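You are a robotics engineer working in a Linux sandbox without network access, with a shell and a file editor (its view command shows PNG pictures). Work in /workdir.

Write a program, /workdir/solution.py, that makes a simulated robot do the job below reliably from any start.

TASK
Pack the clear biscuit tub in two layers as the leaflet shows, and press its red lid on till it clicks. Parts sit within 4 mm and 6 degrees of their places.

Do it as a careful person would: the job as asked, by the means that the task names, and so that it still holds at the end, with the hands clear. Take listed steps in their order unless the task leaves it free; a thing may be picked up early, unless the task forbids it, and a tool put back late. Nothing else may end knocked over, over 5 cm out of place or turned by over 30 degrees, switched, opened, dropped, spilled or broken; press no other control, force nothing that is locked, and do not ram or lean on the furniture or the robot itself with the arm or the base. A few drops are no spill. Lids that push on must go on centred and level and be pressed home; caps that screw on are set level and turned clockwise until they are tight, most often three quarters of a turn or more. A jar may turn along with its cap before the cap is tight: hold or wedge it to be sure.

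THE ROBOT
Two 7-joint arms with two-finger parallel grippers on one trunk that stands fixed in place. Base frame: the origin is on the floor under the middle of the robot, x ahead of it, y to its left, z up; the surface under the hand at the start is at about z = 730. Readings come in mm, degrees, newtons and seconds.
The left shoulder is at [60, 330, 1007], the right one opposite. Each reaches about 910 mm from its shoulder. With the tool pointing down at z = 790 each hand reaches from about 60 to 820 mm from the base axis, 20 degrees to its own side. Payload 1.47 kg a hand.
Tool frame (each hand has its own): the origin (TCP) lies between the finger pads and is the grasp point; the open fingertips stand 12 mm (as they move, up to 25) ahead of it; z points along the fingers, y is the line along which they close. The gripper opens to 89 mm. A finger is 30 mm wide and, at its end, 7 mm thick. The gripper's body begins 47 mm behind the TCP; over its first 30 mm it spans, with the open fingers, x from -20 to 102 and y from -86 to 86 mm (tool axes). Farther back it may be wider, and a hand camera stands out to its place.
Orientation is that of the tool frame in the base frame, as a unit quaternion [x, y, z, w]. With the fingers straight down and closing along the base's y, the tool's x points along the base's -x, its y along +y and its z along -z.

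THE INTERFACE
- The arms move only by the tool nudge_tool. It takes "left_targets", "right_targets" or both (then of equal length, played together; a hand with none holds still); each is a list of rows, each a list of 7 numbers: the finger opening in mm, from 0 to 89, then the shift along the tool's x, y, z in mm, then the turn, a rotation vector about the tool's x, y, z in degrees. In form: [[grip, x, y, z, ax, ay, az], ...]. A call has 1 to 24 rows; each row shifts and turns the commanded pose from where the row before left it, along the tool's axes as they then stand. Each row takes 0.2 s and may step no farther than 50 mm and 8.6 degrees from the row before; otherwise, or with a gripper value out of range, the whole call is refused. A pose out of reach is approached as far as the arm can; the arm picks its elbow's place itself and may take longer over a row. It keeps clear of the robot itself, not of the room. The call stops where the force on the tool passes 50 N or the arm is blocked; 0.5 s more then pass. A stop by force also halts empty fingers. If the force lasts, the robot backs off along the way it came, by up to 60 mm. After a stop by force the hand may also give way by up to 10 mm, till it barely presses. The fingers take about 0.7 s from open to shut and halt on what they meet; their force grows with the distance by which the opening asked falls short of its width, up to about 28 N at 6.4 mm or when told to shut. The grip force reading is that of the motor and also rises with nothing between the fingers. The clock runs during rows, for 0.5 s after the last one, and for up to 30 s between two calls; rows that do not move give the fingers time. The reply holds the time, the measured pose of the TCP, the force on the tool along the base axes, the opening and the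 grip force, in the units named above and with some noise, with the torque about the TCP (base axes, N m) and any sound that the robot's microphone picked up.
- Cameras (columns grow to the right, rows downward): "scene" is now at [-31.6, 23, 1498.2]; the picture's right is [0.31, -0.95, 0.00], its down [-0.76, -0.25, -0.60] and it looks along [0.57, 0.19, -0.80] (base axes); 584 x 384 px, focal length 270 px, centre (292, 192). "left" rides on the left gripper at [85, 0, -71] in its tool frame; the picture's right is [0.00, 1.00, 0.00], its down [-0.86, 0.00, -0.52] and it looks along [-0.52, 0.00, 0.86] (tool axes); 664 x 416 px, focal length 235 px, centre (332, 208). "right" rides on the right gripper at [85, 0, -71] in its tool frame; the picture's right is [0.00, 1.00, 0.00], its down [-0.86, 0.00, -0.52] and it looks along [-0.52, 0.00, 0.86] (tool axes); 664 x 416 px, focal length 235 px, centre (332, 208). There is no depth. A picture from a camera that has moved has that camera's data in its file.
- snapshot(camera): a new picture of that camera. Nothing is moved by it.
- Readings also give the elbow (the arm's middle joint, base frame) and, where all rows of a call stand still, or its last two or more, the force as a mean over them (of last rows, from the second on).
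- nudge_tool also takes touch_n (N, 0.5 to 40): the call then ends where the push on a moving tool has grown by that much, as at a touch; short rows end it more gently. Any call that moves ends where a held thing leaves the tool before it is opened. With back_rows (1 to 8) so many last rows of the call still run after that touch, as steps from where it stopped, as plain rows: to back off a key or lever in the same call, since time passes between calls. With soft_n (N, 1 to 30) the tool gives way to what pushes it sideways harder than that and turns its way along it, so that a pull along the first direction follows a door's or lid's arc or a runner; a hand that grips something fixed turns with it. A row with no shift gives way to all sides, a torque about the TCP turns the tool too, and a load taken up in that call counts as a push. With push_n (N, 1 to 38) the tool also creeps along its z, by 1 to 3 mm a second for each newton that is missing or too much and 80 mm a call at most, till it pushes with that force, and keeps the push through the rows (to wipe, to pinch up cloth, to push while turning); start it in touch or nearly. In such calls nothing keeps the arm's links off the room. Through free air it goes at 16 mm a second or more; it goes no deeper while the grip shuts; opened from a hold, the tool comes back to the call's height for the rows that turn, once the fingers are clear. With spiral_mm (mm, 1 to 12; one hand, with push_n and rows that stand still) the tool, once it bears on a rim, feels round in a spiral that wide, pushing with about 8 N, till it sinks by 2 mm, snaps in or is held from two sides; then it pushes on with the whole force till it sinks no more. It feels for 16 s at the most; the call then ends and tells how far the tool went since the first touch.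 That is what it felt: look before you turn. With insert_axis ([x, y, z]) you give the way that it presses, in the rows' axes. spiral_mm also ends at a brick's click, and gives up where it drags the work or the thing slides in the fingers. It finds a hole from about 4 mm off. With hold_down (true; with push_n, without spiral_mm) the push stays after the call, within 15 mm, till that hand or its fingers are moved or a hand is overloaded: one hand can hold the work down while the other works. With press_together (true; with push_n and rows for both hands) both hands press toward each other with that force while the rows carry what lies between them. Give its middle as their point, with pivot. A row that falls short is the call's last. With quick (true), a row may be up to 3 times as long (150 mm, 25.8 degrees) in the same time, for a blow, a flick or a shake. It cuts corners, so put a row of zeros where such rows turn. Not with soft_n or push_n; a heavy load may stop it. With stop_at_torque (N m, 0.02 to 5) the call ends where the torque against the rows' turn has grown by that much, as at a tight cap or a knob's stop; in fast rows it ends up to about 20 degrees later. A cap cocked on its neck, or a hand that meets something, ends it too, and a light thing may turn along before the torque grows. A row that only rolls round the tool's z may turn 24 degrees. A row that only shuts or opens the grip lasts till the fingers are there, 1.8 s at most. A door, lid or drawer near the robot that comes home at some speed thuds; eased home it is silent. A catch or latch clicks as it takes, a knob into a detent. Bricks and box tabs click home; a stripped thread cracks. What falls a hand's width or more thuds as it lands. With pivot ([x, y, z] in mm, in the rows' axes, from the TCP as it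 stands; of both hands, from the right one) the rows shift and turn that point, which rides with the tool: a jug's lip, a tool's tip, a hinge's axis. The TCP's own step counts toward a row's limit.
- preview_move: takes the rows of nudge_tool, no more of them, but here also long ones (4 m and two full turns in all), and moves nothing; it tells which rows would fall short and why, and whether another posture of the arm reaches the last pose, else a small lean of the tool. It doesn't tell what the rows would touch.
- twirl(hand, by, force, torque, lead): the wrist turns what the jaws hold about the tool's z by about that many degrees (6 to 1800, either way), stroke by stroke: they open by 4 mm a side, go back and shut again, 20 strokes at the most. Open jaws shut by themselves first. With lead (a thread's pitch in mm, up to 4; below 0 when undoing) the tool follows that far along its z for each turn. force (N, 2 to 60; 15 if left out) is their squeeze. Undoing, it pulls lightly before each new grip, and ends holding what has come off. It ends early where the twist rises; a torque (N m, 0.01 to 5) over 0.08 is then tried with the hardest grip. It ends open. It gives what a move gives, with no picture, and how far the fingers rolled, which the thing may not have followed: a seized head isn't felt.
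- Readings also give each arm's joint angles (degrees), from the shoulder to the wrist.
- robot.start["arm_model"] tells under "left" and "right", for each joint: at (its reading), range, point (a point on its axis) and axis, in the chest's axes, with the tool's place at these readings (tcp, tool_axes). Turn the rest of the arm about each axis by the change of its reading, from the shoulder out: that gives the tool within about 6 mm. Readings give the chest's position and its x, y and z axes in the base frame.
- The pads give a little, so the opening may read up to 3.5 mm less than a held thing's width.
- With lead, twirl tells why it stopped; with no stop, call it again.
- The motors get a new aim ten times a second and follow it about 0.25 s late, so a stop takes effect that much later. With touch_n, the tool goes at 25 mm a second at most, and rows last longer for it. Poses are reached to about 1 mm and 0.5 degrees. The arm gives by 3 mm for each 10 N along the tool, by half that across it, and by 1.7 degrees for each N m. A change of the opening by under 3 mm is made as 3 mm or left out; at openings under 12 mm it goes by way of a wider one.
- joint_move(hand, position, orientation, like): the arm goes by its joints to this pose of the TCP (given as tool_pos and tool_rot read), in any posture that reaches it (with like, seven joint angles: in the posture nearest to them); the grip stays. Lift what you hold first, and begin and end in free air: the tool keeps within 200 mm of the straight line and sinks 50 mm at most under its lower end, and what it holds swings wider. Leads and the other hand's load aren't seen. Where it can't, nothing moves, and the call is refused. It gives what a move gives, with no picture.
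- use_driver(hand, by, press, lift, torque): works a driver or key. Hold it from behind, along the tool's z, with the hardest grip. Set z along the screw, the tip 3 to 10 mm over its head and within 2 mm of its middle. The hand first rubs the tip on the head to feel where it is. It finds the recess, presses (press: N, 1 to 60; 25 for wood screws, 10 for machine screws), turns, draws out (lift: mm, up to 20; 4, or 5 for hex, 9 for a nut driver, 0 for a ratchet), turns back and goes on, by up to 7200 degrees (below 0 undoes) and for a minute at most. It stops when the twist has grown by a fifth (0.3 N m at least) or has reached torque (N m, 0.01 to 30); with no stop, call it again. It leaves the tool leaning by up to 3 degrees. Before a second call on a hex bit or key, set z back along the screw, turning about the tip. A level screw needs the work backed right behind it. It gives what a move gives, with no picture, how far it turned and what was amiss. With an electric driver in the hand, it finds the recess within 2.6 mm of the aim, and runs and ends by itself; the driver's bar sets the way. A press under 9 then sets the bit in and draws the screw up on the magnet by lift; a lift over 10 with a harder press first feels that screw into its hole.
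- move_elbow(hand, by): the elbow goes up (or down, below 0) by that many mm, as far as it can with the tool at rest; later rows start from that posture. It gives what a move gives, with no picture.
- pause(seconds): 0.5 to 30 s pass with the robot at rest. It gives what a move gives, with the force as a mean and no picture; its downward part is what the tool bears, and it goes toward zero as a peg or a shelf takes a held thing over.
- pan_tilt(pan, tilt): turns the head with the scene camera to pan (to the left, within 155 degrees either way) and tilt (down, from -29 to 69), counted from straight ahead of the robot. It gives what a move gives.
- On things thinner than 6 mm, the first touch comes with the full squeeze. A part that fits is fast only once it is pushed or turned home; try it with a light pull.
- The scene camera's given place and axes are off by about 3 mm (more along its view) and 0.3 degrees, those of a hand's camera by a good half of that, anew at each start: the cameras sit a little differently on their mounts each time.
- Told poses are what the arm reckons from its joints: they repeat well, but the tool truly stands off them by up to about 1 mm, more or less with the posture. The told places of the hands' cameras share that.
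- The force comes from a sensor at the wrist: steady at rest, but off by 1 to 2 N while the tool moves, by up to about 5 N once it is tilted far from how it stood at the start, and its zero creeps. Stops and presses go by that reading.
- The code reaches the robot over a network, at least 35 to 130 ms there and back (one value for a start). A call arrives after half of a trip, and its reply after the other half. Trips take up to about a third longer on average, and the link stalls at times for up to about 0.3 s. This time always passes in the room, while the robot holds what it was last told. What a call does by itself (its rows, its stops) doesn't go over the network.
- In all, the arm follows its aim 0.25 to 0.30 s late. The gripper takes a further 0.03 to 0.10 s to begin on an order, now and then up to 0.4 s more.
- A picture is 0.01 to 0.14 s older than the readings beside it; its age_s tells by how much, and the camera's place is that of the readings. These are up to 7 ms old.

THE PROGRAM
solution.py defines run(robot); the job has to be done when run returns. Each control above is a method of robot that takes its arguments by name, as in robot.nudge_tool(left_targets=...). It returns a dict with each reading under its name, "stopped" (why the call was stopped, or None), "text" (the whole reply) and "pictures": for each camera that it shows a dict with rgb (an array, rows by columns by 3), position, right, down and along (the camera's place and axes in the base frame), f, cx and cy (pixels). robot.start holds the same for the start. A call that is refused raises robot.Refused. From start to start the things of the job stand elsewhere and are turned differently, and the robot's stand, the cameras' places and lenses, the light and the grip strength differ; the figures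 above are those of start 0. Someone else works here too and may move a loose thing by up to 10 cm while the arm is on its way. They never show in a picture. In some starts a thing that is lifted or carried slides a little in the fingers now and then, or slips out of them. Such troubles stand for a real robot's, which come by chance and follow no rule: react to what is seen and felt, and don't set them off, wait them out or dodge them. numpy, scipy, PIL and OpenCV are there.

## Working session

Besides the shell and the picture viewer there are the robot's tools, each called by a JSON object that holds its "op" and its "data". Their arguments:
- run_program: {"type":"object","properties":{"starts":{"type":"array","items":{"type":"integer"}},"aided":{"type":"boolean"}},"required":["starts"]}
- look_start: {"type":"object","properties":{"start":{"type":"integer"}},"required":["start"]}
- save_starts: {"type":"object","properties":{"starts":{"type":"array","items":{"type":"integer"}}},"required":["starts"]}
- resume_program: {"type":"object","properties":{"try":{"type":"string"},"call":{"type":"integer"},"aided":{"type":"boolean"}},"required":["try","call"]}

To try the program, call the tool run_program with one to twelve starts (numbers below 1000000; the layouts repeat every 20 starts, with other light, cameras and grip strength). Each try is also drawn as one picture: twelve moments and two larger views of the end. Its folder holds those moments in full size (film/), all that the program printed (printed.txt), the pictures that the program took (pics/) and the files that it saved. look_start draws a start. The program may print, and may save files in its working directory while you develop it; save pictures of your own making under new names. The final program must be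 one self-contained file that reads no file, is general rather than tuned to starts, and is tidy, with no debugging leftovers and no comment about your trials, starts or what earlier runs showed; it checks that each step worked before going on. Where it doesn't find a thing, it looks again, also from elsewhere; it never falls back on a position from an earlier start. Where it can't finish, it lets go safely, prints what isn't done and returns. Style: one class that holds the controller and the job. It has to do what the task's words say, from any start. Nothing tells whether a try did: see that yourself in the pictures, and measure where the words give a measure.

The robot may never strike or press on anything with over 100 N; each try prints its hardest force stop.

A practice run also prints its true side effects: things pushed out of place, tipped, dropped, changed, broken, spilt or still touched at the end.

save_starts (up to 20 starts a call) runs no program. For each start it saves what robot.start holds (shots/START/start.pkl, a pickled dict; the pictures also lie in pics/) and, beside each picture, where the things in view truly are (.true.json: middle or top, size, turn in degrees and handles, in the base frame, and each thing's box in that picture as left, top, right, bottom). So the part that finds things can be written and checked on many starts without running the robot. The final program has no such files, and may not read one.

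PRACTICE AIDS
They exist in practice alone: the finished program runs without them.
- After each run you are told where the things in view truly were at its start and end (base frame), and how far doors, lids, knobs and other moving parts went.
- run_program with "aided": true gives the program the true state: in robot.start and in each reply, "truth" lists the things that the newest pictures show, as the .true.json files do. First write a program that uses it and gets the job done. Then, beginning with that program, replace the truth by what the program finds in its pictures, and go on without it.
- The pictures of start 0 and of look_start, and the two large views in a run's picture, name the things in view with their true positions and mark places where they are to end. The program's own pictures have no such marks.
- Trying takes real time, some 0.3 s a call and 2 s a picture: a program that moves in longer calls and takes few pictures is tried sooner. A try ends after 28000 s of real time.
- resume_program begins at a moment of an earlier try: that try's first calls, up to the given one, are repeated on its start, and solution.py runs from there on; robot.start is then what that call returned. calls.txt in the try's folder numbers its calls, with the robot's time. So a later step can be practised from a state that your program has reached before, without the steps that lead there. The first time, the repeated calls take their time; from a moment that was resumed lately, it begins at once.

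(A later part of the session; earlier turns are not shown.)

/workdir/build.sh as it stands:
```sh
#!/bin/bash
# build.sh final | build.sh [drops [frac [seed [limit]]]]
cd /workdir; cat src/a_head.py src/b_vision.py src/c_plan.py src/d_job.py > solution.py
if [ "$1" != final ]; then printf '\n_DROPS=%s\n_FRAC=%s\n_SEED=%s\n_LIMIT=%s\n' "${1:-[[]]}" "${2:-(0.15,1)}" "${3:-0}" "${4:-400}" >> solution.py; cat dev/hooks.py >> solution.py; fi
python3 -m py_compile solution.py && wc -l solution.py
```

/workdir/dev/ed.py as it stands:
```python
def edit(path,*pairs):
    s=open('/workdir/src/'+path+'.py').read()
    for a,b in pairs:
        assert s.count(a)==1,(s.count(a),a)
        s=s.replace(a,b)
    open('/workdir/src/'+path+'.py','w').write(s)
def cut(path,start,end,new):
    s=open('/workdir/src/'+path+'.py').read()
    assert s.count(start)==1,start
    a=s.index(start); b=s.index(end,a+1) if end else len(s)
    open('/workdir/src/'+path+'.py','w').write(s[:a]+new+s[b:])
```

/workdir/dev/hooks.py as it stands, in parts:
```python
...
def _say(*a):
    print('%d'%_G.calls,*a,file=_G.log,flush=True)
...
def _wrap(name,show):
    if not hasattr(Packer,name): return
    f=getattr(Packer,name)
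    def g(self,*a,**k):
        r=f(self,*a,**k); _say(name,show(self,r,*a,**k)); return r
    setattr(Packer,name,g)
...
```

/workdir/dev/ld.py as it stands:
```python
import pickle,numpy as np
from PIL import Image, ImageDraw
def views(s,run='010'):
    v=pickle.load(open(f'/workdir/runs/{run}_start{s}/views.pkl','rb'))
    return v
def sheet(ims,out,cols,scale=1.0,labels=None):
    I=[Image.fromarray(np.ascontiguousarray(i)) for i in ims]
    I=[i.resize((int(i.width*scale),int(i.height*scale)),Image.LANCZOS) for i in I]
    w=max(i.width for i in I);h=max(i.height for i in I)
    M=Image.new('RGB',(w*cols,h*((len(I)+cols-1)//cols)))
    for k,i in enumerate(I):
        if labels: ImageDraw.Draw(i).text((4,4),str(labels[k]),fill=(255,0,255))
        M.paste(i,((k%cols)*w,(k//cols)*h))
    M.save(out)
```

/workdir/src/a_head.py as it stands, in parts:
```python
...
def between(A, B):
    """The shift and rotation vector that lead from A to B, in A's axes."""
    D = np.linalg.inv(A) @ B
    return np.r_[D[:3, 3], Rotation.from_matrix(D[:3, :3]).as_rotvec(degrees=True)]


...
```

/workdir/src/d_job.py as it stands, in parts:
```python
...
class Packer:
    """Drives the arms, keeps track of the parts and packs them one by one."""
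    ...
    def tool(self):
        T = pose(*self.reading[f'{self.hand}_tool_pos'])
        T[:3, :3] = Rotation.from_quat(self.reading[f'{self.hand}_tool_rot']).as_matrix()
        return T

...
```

```bash
cd /workdir && cat src/c_plan.py
```

```text
# ---------------------------------------------------------------- the parts and their places

NAMES = {'tub': 'tub', 'wells': 'well insert', 'biscuit': 'pineapple biscuit', 'ribs': 'ribbed insert',
         'stick': 'cheese stick', 'lid': 'lid'}
ORDER = ('wells', 'biscuit', 'ribs', 'stick', 'lid')
RIM = 62.0                                            # the tub's height
SHEET = 4.0                                           # how far a baking sheet lifts what lies on it
SAFE = TABLE + RIM + 14                               # nothing that travels hangs lower than this
SEAT = {'wells': 4.0, 'ribs': 33.0, 'lid': 55.5}      # the height of their undersides in the packed tub
UNDER = {'wells': 'tub', 'biscuit': 'wells', 'ribs': 'wells', 'stick': 'ribs', 'lid': 'ribs'}
SLOTS = {'biscuit': [pose(x, y, 3) for y in (28, -28) for x in (-50, 50, 0)],
         'stick': [pose(x, 0, 3, 90) for x in (-56, 56, -23, 23)]}

# The upright blocks that a part is made of: x, y, half length, half width, corner radius, height.
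BLOCKS = {
    'wells': [(0, 0, 79.5, 54.5, 9, 3), (0, 0, 16, 5, 1, 28)] + [(x, y, 4, 4, 4, 29) for x in (-71, 71) for y in (-47, 47)],
    'ribs': [(0, 0, 79.5, 54.5, 9, 3), (0, 0, 4, 15, 1, 23)],
    'lid': [(0, 0, 87.5, 62.5, 12, 10), (0, 0, 30, 8, 1, 35)],
    'biscuit': [(0, 0, 15, 15, 15, 20)],
    'stick': [(0, 0, 29.5, 8, 3, 15)],
    'bump': [(0, 0, 8, 8, 8, 2)],
    'tub': [(0, y, 84, 1.5, 0, RIM) for y in (-57.5, 57.5)] + [(x, 0, 1.5, 59, 0, RIM) for x in (-82.5, 82.5)]
           + [(x, y, 4, 4, 3, RIM) for x in (-81, 81) for y in (-56, 56)],
}


@dataclass(eq=False)
class Part:
    """A loose part. One that has strayed lies where it was moved to or has fallen."""
    kind: str
    pose: np.ndarray
    strayed: bool = False


def covers(kind, T, other):
    """Whether the origin of the other pose lies within the plan of a part at T."""
    return plan_distance(apply(np.linalg.inv(T), other[:3, 3]), SHAPES[kind].half) < 0


def part_pieces(kind, T):
    """Corners of a part's blocks."""
    return [apply(T, box((x - a, x + a), (y - b, y + b), (0, top))) for x, y, a, b, _, top in BLOCKS[kind]]


def clearance(points, parts, wall):
    """For each set of points, the least distance to these parts and to the leaflet.

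    The parts count as solid below their tops, so the result also holds for the way straight up. The leaflet leans back
    by about 20 degrees from its foot, which is no nearer than x = wall.
    """
    gaps = ((wall - points[..., 0]) * 0.94 + (points[..., 2] - TABLE) * 0.34).min(axis=-1)
    heights = points[..., 2].reshape(-1, points.shape[-2]).min(axis=0)
    for kind, T in parts:
        for x, y, a, b, radius, top in BLOCKS[kind]:
            low = heights < T[2, 3] + top + 10
            if low.any():
                local = apply(np.linalg.inv(T), points[..., low, :]) - (x, y, top)
                side, above = plan_distance(local, (a, b), radius), local[..., 2]
                gap = np.hypot(np.maximum(side, 0), np.maximum(above, 0)) + np.minimum(np.maximum(side, above), 0)
                gaps = np.minimum(gaps, gap.min(axis=-1))
    return gaps


def rear(kind, T):
    """How far from the robot a part extends."""
    return apply(T, SHAPES[kind].points)[:, 0].max()


# ---------------------------------------------------------------- grasps and reach

SIDE = {'left': 1, 'right': -1}


def make_grasp(yaw, pitch, roll, width, centre, depth, floor, cost, squeeze, spare):
    """The tool's pose in a part's frame: the pads reach up to depth past the centre, but stay above the floor."""
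    G = hand_pose((0, 0, 0), yaw, pitch, roll)
    drop = 15 * abs(G[2, 0]) + (width / 2 + 7) * abs(G[2, 1])
    depth = min(depth, (centre[2] - floor - drop) / -G[2, 2])
    G[:3, 3] = np.array(centre) + (depth - tip_lead(width)) * G[:3, 2]
    return Record(pose=G, width=width, depth=depth, ask=max(width - squeeze, 0), wide=width + spare,
                  loose=width + min(spare, 5), cost=cost + (pitch / 12) ** 2 + (roll / 8) ** 2)


def all_grasps():
    grasps = {kind: [] for kind in NAMES}
    for pitch in (-15, -10, -5, 0, 5, 10, 15, 20, 25, 30):
        for kind, yaw, width, height, floor, cost in (
                ('wells', 0, 10, 20, 10, 0), ('wells', 90, 32, 20, 8, 0.5), ('ribs', 90, 8, 17, 9, 0),
                ('ribs', 0, 30, 17, 6, 0.5), ('lid', 90, 60, 25, 13, 0), ('lid', 0, 16, 25, 13, 1.5)):
            grasps[kind].append(make_grasp(yaw, pitch, 0, width, (0, 0, height), 15, floor, cost, 20, 14))
        grasps['stick'].append(make_grasp(90, pitch, 0, 58, (0, 0, 10), 4, 3.5, 0.3, 4.5, 10))
        for along, roll in product((0, -26, 26), (0, -5, 5)):
            grasps['stick'].append(make_grasp(0, pitch, roll, 15.5, (along, 0, 10), 4, 3.5, abs(along) / 20, 4.5, 10))
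        for roll in (0, -5, 5, -8, 8, -11, 11):
            grasps['biscuit'].append(make_grasp(0, pitch, roll, 28.5, (0, 0, 8), 2.5, 1.2, 0, 3.5, 11))
    return {kind: [grasp for grasp in options if grasp.depth >= 0] for kind, options in grasps.items()}


GRASPS = all_grasps()


def arm_line(hand, T):
    """The direction from an arm's shoulder to its tool."""
    return np.degrees(np.arctan2(T[..., 1, 3] - 330 * SIDE[hand], T[..., 0, 3] - 60))


def wrist_turn(hand, T):
    """The hand's yaw from the line of its arm, counted the way in which its wrist has room."""
    yaw = np.degrees(np.arctan2(-T[..., 1, 0], -T[..., 0, 0]))
    return wrap(SIDE[hand] * (yaw - arm_line(hand, T)) - 95) + 95


def strain(hand, T):
    """How awkward these tool poses are for an arm; infinite if it can't take them."""
    axis = T[..., :3, 2]
    wrist = T[..., :3, 3] - 247 * axis - (60, 330 * SIDE[hand], 1007)
    along = np.sum(wrist * axis, axis=-1)
    stretch = np.hypot(along, np.linalg.norm(wrist - along[..., None] * axis, axis=-1) - 76)
    turn = abs(wrist_turn(hand, T) - 95)
    cost = (np.maximum(stretch - 590, 0) / 25) ** 2 + (np.maximum(turn - 80, 0) / 20) ** 2
    return np.where((stretch < 638) & (turn < 103), cost, np.inf)


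def leg(hand, A, B, step=40.0):
    """Poses from A, not included, to B in steps that fit a row.

    The hand turns the way its wrist allows, and its lean changes directly, so the way is in reach if the ends are.
    """
    ends = []
    for T in (A, B):
        yaw = arm_line(hand, T) + SIDE[hand] * wrist_turn(hand, T)
        ends.append(np.r_[between(np.eye(4), T @ np.linalg.inv(hand_pose((0, 0, 0), yaw))), yaw])
    change = ends[1] - ends[0]
    count = int(max(np.linalg.norm(change[:3]) / step, np.linalg.norm(change[3:]) / 7.0)) + 1
    return [twist(at[:6]) @ hand_pose((0, 0, 0), at[6]) for at in np.linspace(*ends, count + 1)[1:]]


def turns_of(kind):
    """The turns about the vertical that leave a part looking the same."""
    return np.array([pose(yaw=yaw) for yaw in range(0, 360, 5 if kind == 'biscuit' else 180)])


def hover(T, cloud, height):
    """The pose straight above T at which the lowest of these tool points is at the height."""
    return shifted(T, z=height - apply(T, cloud)[:, 2].min())


def posture_costs(hand, poses, lift):
    """The strain of working at these poses and above them; hands whose camera is on the robot's side see better."""
    return np.maximum(strain(hand, poses), strain(hand, pose(z=lift) @ poses)) + 0.3 * (1 + poses[:, 0, 0])


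def best_pose(poses, costs, opening, parts, wall):
    """The cheapest of these tool poses once the room round the gripper is counted in: its cost and its index."""
    usable = np.flatnonzero(np.isfinite(costs))
    for cloud in (gripper_cloud(opening)[::12], gripper_cloud(opening)):
        if not len(usable):
            return np.inf, None
        room = clearance(cloud @ np.swapaxes(poses[usable, :3, :3], 1, 2) + poses[usable, None, :3, 3], parts, wall)
        totals = costs[usable] + np.where(room > 0.3, np.maximum(4 - room, 0) ** 2, np.inf)
        order = np.argsort(totals)[:12]
        usable, least = usable[order[np.isfinite(totals[order])]], totals.min()
    return (least, usable[0]) if len(usable) else (np.inf, None)


def plan_transfers(kind, source, target, parts, wall, hands):
    """The best few ways to take a part from the source to the target; hands tells the extra cost of each hand.

    A plan has a hand, a grasp, and the turns of the part's frame at which that grasp is used at either end.
    """
    options, turns = [], turns_of(kind)
    for hand, grasp in product(hands, GRASPS[kind]):
        ends = [T @ turns @ grasp.pose for T in (source, target)]
        costs = [posture_costs(hand, poses, SAFE + 15 - T[2, 3]) for poses, T in zip(ends, (source, target))]
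        options.append((grasp.cost + hands[hand] + costs[0].min() + costs[1].min(), hand, grasp, ends, costs))
    nearby = [[(other, T) for other, T in parts if np.linalg.norm(T[:2, 3] - end[:2, 3]) < BLOCKS[other][0][2] + reach]
              for end, reach in ((source, 110), (target, 60))]
    plans = []
    for least, hand, grasp, ends, costs in sorted(options, key=lambda option: option[0]):
        if not np.isfinite(least) or (len(plans) >= 4 and least > plans[0].cost):
            break
        put_cost, put = best_pose(ends[1], costs[1], grasp.loose, nearby[1], wall)
        if put is not None:
            take_cost, take = best_pose(ends[0], costs[0], grasp.wide, nearby[0], max(wall, rear(kind, source) + 8))
            if take is not None:
                plans.append(Record(hand=hand, grasp=grasp, take=turns[take], put=turns[put],
                                    cost=grasp.cost + hands[hand] + take_cost + put_cost))
                plans.sort(key=lambda plan: plan.cost)
    return plans[:6]
```

```bash
cd /workdir && cat src/d_job.py
```

```text
# ---------------------------------------------------------------- the job

OPEN = 89.0
POSTURE = [-72, 38, 102, 111, -34, 86, -140]          # elbow forward and half out: no joint comes near its end
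FIELD = (620, 30), (300, 560)                         # the middle and half size of the table area that is searched
PATIENCE = 6                                          # troubles that are put up with in one step of the leaflet


class Trouble(Exception):
    """A step didn't work."""


class Packer:
    """Drives the arms, keeps track of the parts and packs them one by one."""

    def __init__(self, robot):
        self.robot = robot
        self.reading = dict(robot.start)
        self.grip = {hand: OPEN for hand in SIDE}
        self.table, self.mount = {}, {}               # per camera: the table's colour and the camera's place
        self.hand = 'left'                            # the hand that is at work
        self.held = None                              # the part in that hand, posed in the tool frame
        self.loose = []                               # the parts that aren't packed yet
        self.bumps = []                               # where the fingers have met something unforeseen
        self.spot = {}                                # per kind: a place on the table that one of them has left
        self.base = None                              # the pose of the tub
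        self.filled = {kind: set() for kind in ORDER}
        self.wall = np.inf                            # the leaflet stands behind this x
        self.clicked = False

    # ------------------------------------------------------------ moving

    def call(self, name, **arguments):
        try:
            reply = getattr(self.robot, name)(**arguments)
        except self.robot.Refused as refusal:
            raise Trouble(f'{name} was refused: {refusal}') from refusal
        self.reading.update(reply)
        self.clicked |= any(sound in str(reply.get('heard')) for sound in ('snap', 'click'))
        return reply

    def tool(self):
        T = pose(*self.reading[f'{self.hand}_tool_pos'])
        T[:3, :3] = Rotation.from_quat(self.reading[f'{self.hand}_tool_rot']).as_matrix()
        return T

    def opening(self):
        return self.reading[f'{self.hand}_opening']

    def load(self):
        return np.r_[self.reading[f'{self.hand}_force'], self.reading[f'{self.hand}_moment']]

    def rows(self, path, still=0):
        steps = [between(A, B) for A, B in zip([self.tool(), *path], path)] + [np.zeros(6)] * still
        return [[float(self.grip[self.hand]), *map(float, step)] for step in steps]

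    def play(self, path, still=2, **guard):
        """Follows a path of poses, then rests. Returns why it was stopped, or None."""
        rows, stopped = self.rows(path, still), None
        while rows and not stopped:
            stopped = self.call('nudge_tool', **{f'{self.hand}_targets': rows[:24]}, **guard)['stopped']
            rows = rows[24:]
        if self.held and self.opening() < self.held.grasp.width - 2.2:
            kind, self.held = self.held.kind, None
            raise Trouble(f'the {NAMES[kind]} slipped out of the fingers')
        return stopped

        self.grip[self.hand] = opening
        self.play([], still=3)

    def cloud(self):
        """Points on the hand and on what it holds, in the tool frame."""
        pieces = part_pieces(self.held.kind, self.held.pose) if self.held else []
        return np.concatenate([gripper_cloud(round(self.opening())), gripper_cloud(round(self.grip[self.hand])), *pieces])

    def ceiling(self):
        """The height above which the hands can travel freely."""
        return max([SAFE] + [piece[:, 2].max() + 14 for part in self.obstacles() for piece in part_pieces(*part)])

    def above(self, T):
        return hover(T, self.cloud(), self.ceiling())

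    def travel(self, goal):
        """Goes to a pose in free air: straight up first, then across, keeping off the parts and the leaflet."""
        for _ in range(3):
            cloud, ceiling, start = self.cloud(), self.ceiling(), self.tool()
            top = shifted(start, z=max(self.above(start)[2, 3] - start[2, 3], 0))
            way = [start, top]
            for T in leg(self.hand, top, goal)[:-1]:
                points = apply(T, cloud)
                way.append(shifted(T, x=min(clearance(points, [], self.wall) - 8, 0),
                                   z=max(ceiling - points[:, 2].min(), 0)))
            way.append(goal)
            stopped = self.play([T for A, B in zip(way, way[1:]) for T in leg(self.hand, A, B, 45)])
            if not stopped or np.linalg.norm(between(self.tool(), goal)) < 4:
                return
        raise Trouble(f'the {self.hand} arm was stopped on its way: {stopped}')

    def align(self, goal, within=0.7):
        """Goes straight to a pose close by, and trims the arm's error away."""
        for _ in range(4):
            shift, turn = (goal - self.tool())[:3, 3], between(self.tool(), goal)[3:]
            if np.linalg.norm(shift * (1, 1, 0.3)) < within and np.linalg.norm(turn) < 0.8 * within:
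                return
            self.play(leg(self.hand, self.tool(), goal, 15))
        if np.linalg.norm(between(self.tool(), goal)) > 3:
            raise Trouble(f"the {self.hand} arm can't get where it should")

    def lower(self, goal, beyond=0.0, touch=2.5, up=UP):
        """Feels its way down to a pose, and by so much beyond it. Returns how far above the pose the tool ended."""
        height = (self.tool() - goal)[:3, 3] @ up
        heights = np.r_[np.arange(height - 5, 6, -5), np.arange(min(height - 1.5, 6), -beyond, -1.5), -beyond]
        self.play([shifted(goal, *(z * up)) for z in heights], touch_n=touch)
        return (self.tool() - goal)[:3, 3] @ up

    def rise(self, by):
        self.play(leg(self.hand, self.tool(), shifted(self.tool(), z=by), 12))

    def lift(self):
        """Takes the hand straight up, clear of everything, unless it is there already."""
        goal = self.above(self.tool())
        if goal[2, 3] > self.tool()[2, 3] + 3:
            self.travel(goal)

    def unfold(self, goal):
        """Brings the arm into its working posture, at a pose high above the table."""
        self.travel(goal)
        try:
            self.call('joint_move', hand=self.hand, position=goal[:3, 3].tolist(), like=POSTURE,
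                      orientation=Rotation.from_matrix(goal[:3, :3]).as_quat().tolist())
        except Trouble as trouble:
            print(f'The {self.hand} arm keeps its posture: {trouble}')

    def park(self):
        self.travel(hand_pose((380, 520 * SIDE[self.hand], 1000), 60 * SIDE[self.hand]))

    def use(self, hand):
        if hand != self.hand:
            self.park()
            self.hand = hand

    def can_reach(self, poses):
        path = [T for A, B in zip([self.tool(), *poses], poses) for T in leg(self.hand, A, B)[::-8][::-1]]
        return 'fall short' not in self.robot.preview_move(**{f'{self.hand}_targets': self.rows(path)})['text']

    # ------------------------------------------------------------ looking

    def snap(self):
        return self.call('snapshot', camera=self.hand)['pictures'][self.hand]

    def view(self, picture):
        T = self.tool()
        view = make_view(picture, T @ self.mount[self.hand], self.table[self.hand])
        view.tool = T
        return hide(view, [apply(T, piece) for piece in gripper_pieces(self.opening())])

    def look(self):
        return self.view(self.snap())

    def look_at(self, x, y, height):
        """Looks down on a point of the table from this height above it, with an empty hand."""
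        options = []
        for hand, back, pitch in product(SIDE, (0, 30, 60, 90, 130, 180, 240), (0, 10, 20)):
            T = hand_pose((x - back, y, TABLE + height))
            yaw = SIDE[hand] * max(SIDE[hand] * arm_line(hand, T) + 10, 0)
            T = hand_pose(T[:3, 3], yaw, pitch)
            cramp = max(15 - clearance(apply(T, gripper_cloud(OPEN)[::6]), [], self.wall), 0)
            options.append((strain(hand, T) + back / 40 + pitch / 30 + 2 * (hand != self.hand) + cramp, hand, T))
        _, hand, T = min(options, key=lambda option: option[0])
        self.use(hand)
        self.lift()
        self.grip[hand] = OPEN
        self.travel(max(T, self.above(T), key=lambda at: at[2, 3]))
        return self.look()

    def past_held(self, view):
        return hide(view, part_pieces(self.held.kind, view.tool @ self.held.pose), 5) if self.held else view

    def vantage(self, T, kind):
        """The pose near T from which the camera sees the tub or a layer well, past the hand and what it holds."""
        cloud, seat, best = self.cloud(), self.seat(kind), (np.inf, T)
        blank = Record(camera=self.mount[self.hand], f=235.0, centre=np.array([332, 208]), tool=np.eye(4),
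                       seen=np.pad(np.ones((400, 648), np.uint8), 8))
        blank = self.past_held(hide(blank, gripper_pieces(self.opening())))
        shifts = product(range(-90, 91, 15), range(-90, 91, 15), (0, 25, 50))
        for x, y, z in sorted(shifts, key=np.linalg.norm):
            at = shifted(T, x, y, z)
            points, normals = contour(SHAPES[kind], seat, (at @ blank.camera)[:3, 3])
            local = apply(np.linalg.inv(at) @ seat, points)
            nearness = 150 / np.linalg.norm(local - blank.camera[:3, 3], axis=1)
            weights = sample(blank.seen, project(blank, local)) * nearness ** 2
            sides = np.maximum(np.c_[normals[:, :2], -normals[:, :2]], 0).T ** 2 @ weights
            axes = sides[:2] + sides[2:]
            cost = np.sum(10 / (axes + 0.1)) - 0.2 * np.tanh(sides / 8).sum() + np.hypot(x, y) / 600
            cost += strain(self.hand, at) / 20
            if cost < best[0] and clearance(apply(at, cloud), [], self.wall) > 6:
                best = cost, at
                if kind != 'tub' and axes.min() > 12:
                    break
        return best[1]

    def calibrate(self):
        """Learns the table's colour and the camera's true place from where the hand is. Returns its view."""
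        pictures = [self.robot.start['pictures'][self.hand]]
        for shift in (40, -80, 40, 0):
            pictures.append(self.snap())
            self.table[self.hand] = table_colour(pictures[-1]['rgb'])
            self.mount[self.hand] = find_mount(pictures, self.opening(), self.table[self.hand])
            if self.mount[self.hand] is not None:
                return self.view(pictures[-1])
            self.travel(shifted(self.tool(), y=shift))
        raise Trouble(f"the {self.hand} camera can't make out its own fingers")

    # ------------------------------------------------------------ what is where

    def seat(self, kind):
        """The pose of the tub, or of a plate that sits in it."""
        return self.base @ pose(z=SEAT.get(kind, 0))

    def places(self, kind):
        """The poses in which the parts of a kind belong."""
        return [self.seat(UNDER[kind]) @ slot for slot in SLOTS[kind]] if kind in SLOTS else [self.seat(kind)]

    def open_slots(self, kind):
        return [slot for slot in range(len(SLOTS.get(kind, [0]))) if slot not in self.filled[kind]]

    def spare(self, kind):
        return [part for part in self.loose if part.kind == kind]

    def missing(self, kind):
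        return len(self.open_slots(kind)) - len(self.spare(kind))

    def obstacles(self, but=None):
        parts = [(part.kind, part.pose) for part in self.loose if part is not but] + [('bump', T) for T in self.bumps]
        if self.base is None:
            return parts
        return parts + [('tub', self.base)] + [(kind, self.places(kind)[slot]) for kind in ORDER for slot in self.filled[kind]]

    def in_tub(self, T):
        return self.base is not None and covers('tub', self.base, T)

    def set_base(self, T):
        before = -90 if self.base is None else yaw_of(self.base)
        self.base = pose(T[0, 3], T[1, 3], TABLE, before + wrap(yaw_of(T) - before, 180))

    def note(self, kind, results):
        """Adds parts that were found to the loose ones, or corrects those that are already noted there."""
        for result in results:
            known = [part for part in self.spare(kind) if np.linalg.norm((part.pose - result.pose)[:2, 3]) < 14]
            if known:
                known[0].pose = result.pose
            elif self.missing(kind) > 0:
                self.loose.append(Part(kind, result.pose))

    def note_level(self, views, kind, centre, span):
        """Notes the parts of a kind that these views show lying level outside the tub."""
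        results = locate(views, kind, TABLE + (SHEET if kind in SLOTS else 0), centre, span)
        others = [part for part in self.obstacles() if part[0] != kind and part[0] in NAMES]
        self.note(kind, [result for result in results if not any(covers(*other, result.pose) for other in others)
                         and (kind in SEAT or result.pose[0, 3] < self.wall + 25)])

    def survey(self):
        """Looks over the table with both hands and notes where the parts are."""
        views = []
        for self.hand in ('right', 'left'):
            self.unfold(hand_pose((490, 30 + 230 * SIDE[self.hand], 1000), 0, -6))
            views.append(self.calibrate())
        self.hand = 'right'
        self.park()
        self.hand = 'left'
        for kind in SEAT:
            self.note_level(views, kind, *FIELD)
        farthest = max((part.pose[0, 3] for part in self.loose), default=FIELD[0][0]) + 110
        guesses = [T[:2, 3] for T in candidates(views, 'tub', TABLE, *FIELD) if T[0, 3] < farthest]
        for x, y in guesses + [(farthest - 140, y) for y in (60, 220, -100)]:
            self.wall = min(x + 55, farthest - 55)
            if self.find_base('tub', self.look_at(x - 30, y, 170), (x, y)):
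                break
        else:
            raise Trouble("the tub wasn't found")
        for kind in SLOTS:
            self.note_level(views, kind, *FIELD)

    def find_base(self, kind, view, centre):
        """Finds the tub by its uppermost layer, or by its rim, and makes sure of it in a second view."""
        for first in locate([view], kind, TABLE + SEAT.get(kind, 0), centre, (170, 190), 0.5)[:2]:
            closer = self.look_at(first.pose[0, 3] - 15, first.pose[1, 3] + 25, 150)
            second = measure(closer, kind, first.pose)
            if second.share > 0.45 and np.linalg.norm(between(first.pose, second.pose)) < 4:
                known = self.base is not None
                self.set_base(fit([view, closer], SHAPES[kind], second.pose, (2, 2, 0, 0, 0, 1)).pose)
                self.wall = max(self.wall * known, rear('tub', self.base) + 8)
                return True
        return False

    def see(self, view, kind):
        """Whether the view shows the tub, or this layer in it, where it should be. If so, the tub's pose is corrected."""
        view = self.past_held(view)
        result = measure(view, kind, self.seat(kind), 4, 2)
        if not convincing(result, 0.4):
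            # Close before the leaflet only the tub's near rim shows, which is too little to correct its pose.
            return kind == 'tub' and result.share > 0.5
        if kind == 'ribs':
            sticks = [part_pieces(*part)[0] for part in self.obstacles() if part[0] == 'stick']
            view = hide(view, sticks + part_pieces(kind, result.pose)[1:], 4)
            result = fit([view], FRAMES, result.pose, (1, 1, 0, 0, 0, 0.5))
        self.set_base(result.pose)
        return True

    def shows(self, view, kind, slot):
        """Whether the view shows a part sitting in this place."""
        place = self.places(kind)[slot]
        if kind == 'biscuit':
            return any(np.linalg.norm(between(place, clove.pose)) < 4 for clove in cloves(view, place, (7, 7)))
        if kind == 'stick':
            result = measure(view, kind, place, 4, 3)
            error = between(place, result.pose)
            return convincing(result, 0.4) and np.linalg.norm(error[:2]) < 3.5 and abs(error[5]) < 5
        return self.see(view, kind)

    def inspect(self, kind):
        """Looks into the tub: where it stands now, and which of the parts of a kind that were set in are there."""
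        believed, self.filled[kind] = self.filled[kind], set()
        layer = kind if kind in SEAT and believed else UNDER[kind]
        for x, y, height in ((0, 0, 120), (-20, 30, 150), (-20, -30, 150), (0, 0, 200)):
            view = self.look_at(self.base[0, 3] + x, self.base[1, 3] + y, height)
            if self.see(view, layer):
                self.filled[kind] |= {slot for slot in believed if self.shows(view, kind, slot)}
                if self.filled[kind] == believed:
                    return
            else:
                self.find_base(layer, view, self.base[:2, 3])

    def note_fallen(self, views, kind, centre):
        """Notes a part that has fallen near the centre, however it lies."""
        alike = [piece for part in self.obstacles() if part[0] == kind for piece in part_pieces(*part)]
        result = locate_fallen([hide(view, alike) for view in views], kind, centre)
        if result.patch > 1.0 and result.share > 0.4:
            self.note(kind, [result])

    def search(self, kind, near):
        """Looks for lost parts from three sides: round a point, then round the tub, then farther off."""
        for centre in [near] + [self.base[:2, 3] + step for step in ((0, 0), (-150, 0), (-80, -240), (-80, 240))]:
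            views = []
            for x, y, height in ((0, 0, 170), (-30, 90, 200), (-30, -90, 200)):
                if self.missing(kind) <= 0:
                    return
                views.append(self.look_at(centre[0] + x, centre[1] + y, height))
                if kind in SLOTS:
                    self.note_level(views[-1:], kind, centre, (190, 190))
            if self.missing(kind) > 0:
                self.note_fallen(views, kind, centre)

    # ------------------------------------------------------------ handling

    def choose_plan(self, part, target):
        """A way to bring a part to the target that the arm can follow, with that arm at work, or None."""
        hands = {hand: float(hand != self.hand) for hand in SIDE}
        while hands:
            plans = plan_transfers(part.kind, part.pose, target, self.obstacles(part), self.wall, hands)
            if not plans:
                break
            self.use(plans[0].hand)
            for plan in plans:
                take, put = part.pose @ plan.take @ plan.grasp.pose, target @ plan.put @ plan.grasp.pose
                way = [self.above(take), take, shifted(take, z=80), shifted(put, z=SAFE + 10 - target[2, 3]), put]
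                if plan.hand == self.hand and self.can_reach(way):
                    return plan
            del hands[self.hand]
        return None

    def sight(self, views, kind, T):
        """The pose of a part that should be at T, from the views taken on the way down to it, the last one first."""
        turn = 0 if kind == 'biscuit' else 3
        if len(views) == 1:
            result = measure(views[0], kind, T)
            there, T = convincing(result, 0.45), result.pose
        else:
            there = convincing(measure(views[0], kind, T, 2, 1), 0.35)
            lean = 2 * (tilt_of(T) > 0.1)
            T = fit(views, SHAPES[kind], T, (3, 3, 4, lean, lean, turn)).pose
            floor = TABLE + SHEET * (kind in SLOTS and table_share(views[1], kind, T) < 0.5)
            if abs(floor - T[2, 3]) < 3.5 and tilt_of(T) < 1.5:
                T = fit(views, SHAPES[kind], pose(*T[:2, 3], floor, yaw_of(T)), (3, 3, 0, 0, 0, turn)).pose
        if not there:
            raise Trouble(f"the {NAMES[kind]} isn't where it was")
        return T

    def take(self, part, plan):
        """Grips a part; it is looked at twice on the way down."""
        kind, grasp, T = part.kind, plan.grasp, part.pose
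        aim, up = plan.take @ grasp.pose, T[:3, 2]
        self.lift()
        self.grip[self.hand] = grasp.wide
        self.travel(self.above(T @ aim))
        self.loose.remove(part)
        if kind not in self.spot or not part.strayed:
            self.spot[kind] = T
        views = [self.look()]
        T = self.sight(views, kind, T)
        self.align(shifted(T @ aim, *(24 * up)), 2)
        T = self.sight([self.look()] + views, kind, T)
        self.align(shifted(T @ aim, *(22 * up)))
        if self.lower(T @ aim, up=up) > 4:
            self.bumps += [pose(*apply(self.tool(), (0, side * (grasp.wide / 2 + 3), tip_lead(grasp.wide)))) for side in (1, -1)]
            raise Trouble(f'the fingers met something on the way to the {NAMES[kind]}')
        self.set_grip(grasp.ask)
        if abs(self.opening() - grasp.width) > 2.2:
            self.set_grip(grasp.wide)
            raise Trouble(f"the {NAMES[kind]} isn't well between the fingers")
        # The pads centre and square the part; in their own plane it stays as far off as the arm was.
        error = between(T @ aim, self.tool()) * (1, 0, 1, 0, 1, 0)
        self.held = Record(kind=kind, grasp=grasp, pose=np.linalg.inv(grasp.pose @ twist(error)))

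    def see_held(self, view):
        """Corrects the held part's pose. Of a biscuit or stick the camera can only tell a clear slide."""
        result = measure_held(view, self.held.kind, self.held.pose)
        seen = np.linalg.inv(view.tool) @ result.pose
        if result.share > 0.6 and (self.held.kind in SEAT or np.linalg.norm((seen - self.held.pose)[:3, 3]) > 2.5):
            self.held.pose = seen

    def holding_at(self, T):
        """The pose of the tool that brings the held part to T."""
        return T @ np.linalg.inv(self.held.pose)

    def aim(self, place):
        """Brings the held part over the tub, and sees how it is held and where the tub stands."""
        layer = UNDER[self.held.kind] if self.held.kind in SLOTS else 'tub'
        start = self.vantage(self.above(self.holding_at(self.base @ place)), layer)
        for T in (start, shifted(start, -15, 10, 20)):
            self.travel(T)
            view = self.look()
            self.see_held(view)
            if self.see(view, layer):
                return
        raise Trouble("the tub isn't where it was")

    def contact(self):
        """Presses lightly on what the held part has met. Returns where that is, in the frame of the tub."""
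        self.rise(3)
        idle = self.load()
        self.play([shifted(self.tool(), z=z) for z in (-2.5, -4.5, -6)], still=3)
        load = self.load() - idle
        lever = np.array([-load[4], load[3], 0]) * 1000 / max(load[2], 1.0)
        return apply(np.linalg.inv(self.base), self.tool()[:3, 3] + lever)[:2]

    def seat_plate(self, place):
        """Lowers the held plate past the tub's rim; where it catches, it is moved over. Tells whether it got down."""
        kind, offset = self.held.kind, np.zeros(2)
        entry = RIM - SEAT[kind]
        for _ in range(5):
            self.align(shifted(self.holding_at(self.base @ place), *offset, entry + 5), 1.5)
            self.see_held(self.look())
            goal = shifted(self.holding_at(self.base @ place), *offset)
            self.align(shifted(goal, z=entry + 3), 0.45)
            height = self.lower(goal, beyond=5)
            if height < 3 or abs(height - entry) > 5:
                break
            offset += (self.tool() - goal)[:2, 3]
            side = self.contact() / SHAPES['tub'].half
            side = np.sign(side) * (abs(side) >= 0.6 * abs(side).max())
            offset += self.base[:2, :2] @ side / max(np.linalg.norm(side), 1) * (1.2 if kind == 'lid' else -1.2)
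            self.rise(7)
        return height < 3

    def seat_biscuit(self, place):
        """Lowers the held biscuit till it, or a fingertip, touches down. Tells whether that is in its well."""
        return self.lower(self.holding_at(self.base @ place), beyond=6) < 7

    def seat_stick(self, place):
        """Lowers the held stick, and feels to either side if it stops on a rib. Tells whether it got into its frame."""
        goal = self.holding_at(self.base @ place)

        def feel(offset):
            at = shifted(goal, *(offset * self.base[:3, 0]))
            self.align(shifted(at, z=10), 0.45)
            return self.lower(at, beyond=6)

        if self.lower(shifted(goal, z=10)) > 2:
            return False
        heights = {}
        for offset in (0, 1.8, -1.8, 3.6, -3.6):
            heights[offset] = feel(offset)
            if heights[offset] < 1.6:
                return True
        # It may hang lower in the fingers than is known; then the frame is where it sinks farther than on the ribs.
        lowest = min(heights.values())
        inside = [offset for offset, height in heights.items() if height < lowest + 1.2]
        return max(heights.values()) > lowest + 2.2 and feel(np.mean(inside)) < lowest + 1.2

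    def release(self):
        grasp, self.held = self.held.grasp, None
        self.set_grip(grasp.loose)
        self.lift()

    def put(self, plan, slot):
        """Sets the held part down in its place, and looks whether it sits there."""
        kind = self.held.kind
        place = np.linalg.inv(self.base) @ self.places(kind)[slot] @ plan.put
        seat = {'biscuit': self.seat_biscuit, 'stick': self.seat_stick}.get(kind, self.seat_plate)
        for _ in range(2):
            self.aim(place)
            self.align(self.above(self.holding_at(self.base @ place)), 0.7 if kind == 'biscuit' else 2)
            if seat(place):
                break
        else:
            raise Trouble(f'the {NAMES[kind]} catches above its place')
        self.filled[kind].add(slot)
        self.release()
        view = self.look()
        if kind in SLOTS:
            self.see(view, UNDER[kind])
        if not self.shows(view, kind, slot):
            raise Trouble(f"the {NAMES[kind]} isn't seen in its place")

    def put_back(self):
        """Sets the held part down on the free spot that one of its kind has left."""
        kind, spot = self.held.kind, self.spot[self.held.kind]
        goals = np.array([self.holding_at(spot @ turn) for turn in turns_of(kind)])
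        costs = posture_costs(self.hand, goals, 80)
        _, index = best_pose(goals, costs, self.held.grasp.loose, self.obstacles(), max(self.wall, rear(kind, spot) + 8))
        goal = goals[np.argmin(costs) if index is None else index]
        self.travel(self.above(goal))
        self.lower(goal, beyond=10)
        self.release()
        self.loose.append(Part(kind, spot))

    def transfer(self, kind):
        """Packs one part of a kind. One that no arm can bring all the way is first brought back to a free spot."""
        if not self.spare(kind):
            self.search(kind, self.spot.get(kind, self.base)[:2, 3])
        for slot in self.open_slots(kind):
            target = self.places(kind)[slot]
            for part in sorted(self.spare(kind), key=lambda part: np.linalg.norm((part.pose - target)[:2, 3])):
                plan = self.choose_plan(part, target)
                if plan:
                    self.take(part, plan)
                    return self.put(plan, slot)
        for part in self.spare(kind):
            plan = part.strayed and self.choose_plan(part, self.spot[kind])
            if plan:
                self.take(part, plan)
                return self.put_back()
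        self.bumps = []
        raise Trouble(f'no arm can bring a {NAMES[kind]} to its place' if self.spare(kind) else f'a {NAMES[kind]} is lost')

    def recover(self, kind):
        """Frees the hand, then finds out anew where the tub and the parts of a kind are."""
        near = self.tool()[:2, 3]
        if self.held:
            self.put_back()
        known = list(self.loose)
        self.inspect(kind)
        self.search(kind, near)
        for part in self.loose:
            part.strayed |= part not in known

    def pack(self, kind):
        """Packs all parts of a kind, and makes sure of it before they are covered."""
        for attempt in range(PATIENCE):
            try:
                if attempt:
                    self.recover(kind)
                while self.open_slots(kind):
                    self.transfer(kind)
                if kind in SLOTS:
                    self.inspect(kind)
                if not self.open_slots(kind):
                    return
            except Trouble as trouble:
                print(f'Trouble: {trouble}.')
        raise Trouble(f'the {NAMES[kind]} could not be packed')

    def press_lid(self):
        """Presses on the middle of the lid's handle with shut fingers, harder each time, till it has clicked."""
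        self.set_grip(0)
        tips = apply(self.tool(), gripper_cloud(0))
        tip = tips[tips[:, 2] < tips[:, 2].min() + 1].mean(axis=0)
        goal = shifted(self.tool(), *(apply(self.seat('lid'), (0, 0, 35)) - tip))
        for force in (9, 16, 24):
            self.align(shifted(goal, z=8))
            self.lower(goal, beyond=force + 6, touch=force)
            self.rise(12)
            if self.clicked:
                return
        raise Trouble("the lid didn't click")

    def do_job(self):
        try:
            self.survey()
            for kind in ORDER:
                self.pack(kind)
            self.press_lid()
            print('The tub is packed and its lid has clicked.')
        except Trouble as trouble:
            undone = [NAMES[kind] for kind in ORDER if self.open_slots(kind)]
            print(f'Not done: {trouble}. Not in place: {", ".join(undone) or "nothing"}. The lid is not pressed home.')
        try:
            if self.held:
                self.put_back()
            self.park()
        except Trouble as trouble:
            print(f'The hand is not clear: {trouble}.')


def run(robot):
    Packer(robot).do_job()
```

```bash
cd /workdir && cat dev/hooks.py && cat dev/lg.sh && cat dev/lv.py && ls runs | tail -30
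```

```text
# ================= development hooks (not part of the final program)
import pickle as _pk, traceback as _tb, time as _time
_KIND={'biscuit tub':'tub','well insert':'wells','ribbed insert':'ribs','tub lid':'lid','pineapple biscuit':'biscuit','cheese stick':'stick'}
_G=Record(log=open('dev.log','w'),views=[],calls=0,packer=None,truth=[],depth=0)
np.set_printoptions(precision=1,suppress=True,linewidth=200)
def hand_angles(T):
    return Rotation.from_matrix(T[:3, :3] * (-1, 1, -1)).as_euler('ZYX', degrees=True) * (1, -1, 1)
def _say(*a):
    print('%d'%_G.calls,*a,file=_G.log,flush=True)
def _tp(t):
    k=_KIND[t['name']]
    return pose(*t['centre'][:2],t['foot_top_z'][0],t['yaw']+(90 if k=='stick' else 0))
def _err(kind,T):
    c=[t for t in _G.truth if _KIND.get(t['name'])==kind]
    if not c: return ''
    t=min(c,key=lambda t:np.linalg.norm((_tp(t)-T)[:3,3])); X=_tp(t)
    return 'ERR %s %s tilt %s'%((T-X)[:3,3],'' if kind=='biscuit' else '%.1f'%wrap(yaw_of(T)-yaw_of(X),180),t['tilt'])
def _f(T): return '%s y%.1f t%.1f'%(T[:3,3],yaw_of(T),tilt_of(T))
_call=Packer.call
def _call2(self,name,**k):
    _G.packer=self
    if name=='nudge_tool' and _G.drop and self.held and _G.fresh and _G.drop[0]==self.held.kind:
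        _G.fresh=False; _G.skip-=1
        if _G.skip<0:
            rows=k[self.hand+'_targets']; i=int(_G.rng.uniform(*_FRAC)*(len(rows)-3)); _G.drop.pop(0); _G.skip=_G.rng.integers(0,{'biscuit':6,'stick':4}.get((_G.drop or [0])[0],1))
            for row in rows[i:i+2]: row[0]=self.held.grasp.width+8
            k[self.hand+'_targets']=rows[:i+2]+[[rows[-1][0],0,0,0,0,0,0]]*4; _say('DROP',self.held.kind,i,len(rows))
    if not self.held: _G.fresh=True
    if len(_G.views)>_LIMIT: raise RuntimeError('limit')
    r=_call(self,name,**k); _G.calls+=1; h=self.hand
    if 'truth' in r: _G.truth=r['truth']
    if name=='snapshot':
        p=r['pictures'][k['camera']]; import inspect
        _G.views.append(dict(call=_G.calls,hand=h,camera=k['camera'],pic={**p,'rgb':cv2.imencode('.png',p['rgb'])[1]},tool=self.tool(),opening=self.opening(),truth=r.get('truth'),
            where=[f.function for f in inspect.stack()[1:7] if not f.function.startswith(('_','<'))],
            state=_pk.dumps({**{n:getattr(self,n) for n in ('table','mount','held','base','filled','wall')},'loose':[Record(**vars(p)) for p in self.loose]})))
        _say('  snap',len(_G.views)-1,h[0],self.tool()[:3,3],hand_angles(self.tool()))
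    elif r.get('stopped') or r.get('heard'):
        _say('  !',name,self.tool()[:3,3],'F',r.get(h+'_force'),'M',r.get(h+'_moment'),'open',self.opening(),(r.get('stopped') or '')[:110],r.get('heard') or '')
    return r
Packer.call=_call2
_fit=fit
def fit(views,shape,T,spread):
    r=_fit(views,shape,T,spread); kind=[k for k,v in SHAPES.items() if v is shape]
    if not _G.depth: _say('    fit',kind[0] if kind else 'other',len(views),_f(r.pose),'sh %.2f/%.2f vis %.2f dbt %.2f'%(r.share,r.both,r.visible,r.doubt[:2].max()),_err(kind[0],r.pose) if kind else '')
    return r
_locate=locate
def locate(views,kind,*a,**k):
    _G.depth+=1; R=_locate(views,kind,*a,**k); _G.depth-=1
    _say('  locate',kind,len(R),[(*r.pose[:3,3].round().astype(int).tolist(),round(float(r.share),2)) for r in R])
    return R
def _wrap(name,show):
    if not hasattr(Packer,name): return
    f=getattr(Packer,name)
    def g(self,*a,**k):
        r=f(self,*a,**k); _say(name,show(self,r,*a,**k)); return r
    setattr(Packer,name,g)
_wrap('lower',lambda s,r,goal,*a,**k:'h %.1f xy %s F %s M %s'%(r,(s.tool()-goal)[:2,3],s.reading[s.hand+'_force'],s.reading[s.hand+'_moment']))
_wrap('align',lambda s,r,goal,*a,**k:between(s.tool(),goal))
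_wrap('set_grip',lambda s,r,o:'%.1f -> %s %s'%(o,s.opening(),s.reading[s.hand+'_gripper_force']))
_wrap('contact',lambda s,r:'%s F %s'%(r,s.reading[s.hand+'_force']))
_wrap('see_held',lambda s,r,v:between(np.linalg.inv(s.held.grasp.pose),s.held.pose@np.linalg.inv(s.held.turn)) if hasattr(s.held,'turn') else s.held.pose[:3,3])
_wrap('can_reach',lambda s,r,p:r)
_wrap('choose_plan',lambda s,r,part,target:'NO PLAN' if r is None else '== %s %s %s w%.0f take %s put %s cost %.1f q %s'%(part.kind,part.pose[:3,3],r.hand,r.grasp.width,hand_angles(part.pose@r.take@r.grasp.pose),hand_angles(target@r.put@r.grasp.pose),r.cost,np.array(s.reading[s.hand+'_joint angles']).round().astype(int)))
_wrap('unfold',lambda s,r,g:np.array(s.reading[s.hand+'_joint angles']))
_wrap('shows',lambda s,r,v,k,i:(k,i,bool(r)))
_wrap('inspect',lambda s,r,k:(k,s.filled[k],[(p.pose[:3,3]) for p in s.spare(k)]))
_wrap('search',lambda s,r,k,n:(k,s.missing(k),[(p.pose[:3,3]) for p in s.spare(k)]))
_lf=locate_fallen
def locate_fallen(views,kind,c):
    _G.depth+=1; r=_lf(views,kind,c); _G.depth-=1
    _say('  fallen',kind,_f(r.pose),'patch %.2f sh %.2f/%.2f'%(r.patch,r.share,r.both),_err(kind,r.pose)); return r
_wrap('put_back',lambda s,r:'')
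def _ti(self,*a):
    Exception.__init__(self,*a); _say('TROUBLE',*a); print('T',_G.calls,end=' ')
Trouble.__init__=_ti
_run=run
class _Proxy:
    def __init__(s,r): s._r=r
    def __getattr__(s,n): return getattr(s._r,n)
    def preview_move(s,**k):
        r=s._r.preview_move(**k); _G.calls+=1
        if 'fall short' in r['text']: _say('  preview',len(list(k.values())[0]),r['text'][:260])
        return r
def run(robot):
    t0=_time.time(); _G.rng=np.random.default_rng(int(abs(robot.start['left_tool_pos'][0]*10+robot.start['right_tool_pos'][1]*1000))+_SEED)
    _G.drop=list(_DROPS[_G.rng.integers(len(_DROPS))]); _G.skip=_G.rng.integers(0,{'biscuit':6,'stick':4}.get((_G.drop or [0])[0],1)); _G.fresh=True
    try: _run(_Proxy(robot))
    except Exception: print(_tb.format_exc()[-500:] if len(_G.views)<=_LIMIT else 'limit'); _say(_tb.format_exc())
    _pk.dump(_G.views,open('views.pkl','wb'))
    print('calls',_G.calls,'pics',len(_G.views),'real %.0f'%(_time.time()-t0),'robot',_G.packer.reading['time'],'click',_G.packer.clicked)
#!/bin/bash
# lg.sh run from to [filter]
awk -v a=${2:-0} -v b=${3:-9999} '$1>=a && $1<=b' /workdir/runs/$1/dev.log | grep -v can_reach | grep -E "${4:-.}" | sed 's/  */ /g; s/\[ /[/g; s/ \]/]/g; s/stopped in row/row/; s/the force on the tool changed by as much as was asked.*/touch/; s/nudge_tool //' | cut -c1-190
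# load logged views of a dev run
import sys,pickle,glob; sys.path.insert(0,'/workdir/dev')
from ld import sheet
exec(''.join(open(f'/workdir/src/{n}.py').read() for n in('a_head','b_vision','c_plan','d_job')))
np.set_printoptions(precision=2,suppress=True,linewidth=200)
KIND={'biscuit tub':'tub','well insert':'wells','ribbed insert':'ribs','tub lid':'lid','pineapple biscuit':'biscuit','cheese stick':'stick'}
def tpose(t):
    k=KIND[t['name']]
    return pose(*t['centre'][:2],t['foot_top_z'][0],t['yaw']+(90 if k=='stick' else 0))
def load(run):
    V=pickle.load(open(glob.glob(f'/workdir/runs/{run}/views.pkl')[0],'rb'))
    for x in V:
        x['pic']['rgb']=cv2.imdecode(x['pic']['rgb'],1); x['state']=pickle.loads(x['state'])
    return V
def truths(x,kind): return [tpose(t) for t in x['truth'] or [] if KIND.get(t['name'])==kind]
def packer(x,V=None):
    P=Packer(Record(start={})); P.__dict__.update(x['state']); P.loose=[Part(p.kind,p.pose) for p in P.loose]; P.hand=h=x['hand']
    if V is not None: P.table,P.mount=V[-1]['state']['table'],V[-1]['state']['mount']
    P.reading={h+'_tool_pos':x['tool'][:3,3],h+'_tool_rot':Rotation.from_matrix(x['tool'][:3,:3]).as_quat(),h+'_opening':x['opening']}
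    P.grip[h]=x['opening']
    return P
def vw(x,V=None): return packer(x,V).view(x['pic'])
def draw(x,v,fits,scale=2):
    im=cv2.resize(x['pic']['rgb'],None,fx=scale,fy=scale,interpolation=cv2.INTER_CUBIC)
    m=cv2.resize(v.seen,None,fx=scale,fy=scale,interpolation=cv2.INTER_NEAREST)
    cs,_=cv2.findContours(1-m,cv2.RETR_LIST,cv2.CHAIN_APPROX_SIMPLE); cv2.drawContours(im,cs,-1,(0,255,255),1)
    for r in fits:
        e,left,found=r.dbg; e=e[0]
        for p,l,f,s in zip(project(v,apply(r.pose,e.points)),left,found,e.seen):
            if s: cv2.circle(im,tuple(int(q) for q in (p+0.5)*scale),1,(0,0,255) if f and abs(l)<1 else (255,0,255),-1)
    return im[::-1,::-1]
def show(run,idx,cols=2,scale=1.0):
    V=load(run); sheet([V[i]['pic']['rgb'][::-1,::-1] for i in idx],'/tmp/m.png',cols,scale,idx)
if __name__=='__main__':
    show(sys.argv[1],[int(a) for a in sys.argv[2].split(',')],*[f(a) for f,a in zip((int,float),sys.argv[3:])])
022_start14
022_start15
022_start16
022_start17
023_start0
023_start12
023_start14
023_start15
023_start17
023_start18
023_start3
023_start8
024_start101
024_start102
024_start104
024_start106
024_start107
024_start109
024_start110
024_start111
024_start113
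024_start116
024_start119
024_start125
025_start1
025_start2
025_start4
025_start6
025_start7
025_start9
```

```bash
cd /workdir && cat >> /tmp/e.py <<'EOF'
EOF
python3 - <<'EOF'
exec(open('/workdir/dev/ed.py').read())
s=open('/workdir/dev/hooks.py').read()
s=s.replace("_wrap('put_back'","""_tr=Packer.travel
def _tr2(self,goal):
    _tr(self,goal); e=between(self.tool(),goal)
    if np.linalg.norm(e)>3: _say('  travel off',e)
Packer.travel=_tr2
_wrap('put_back'""")
open('/workdir/dev/hooks.py','w').write(s)
EOF
./build.sh
```

```text
1385 solution.py
```

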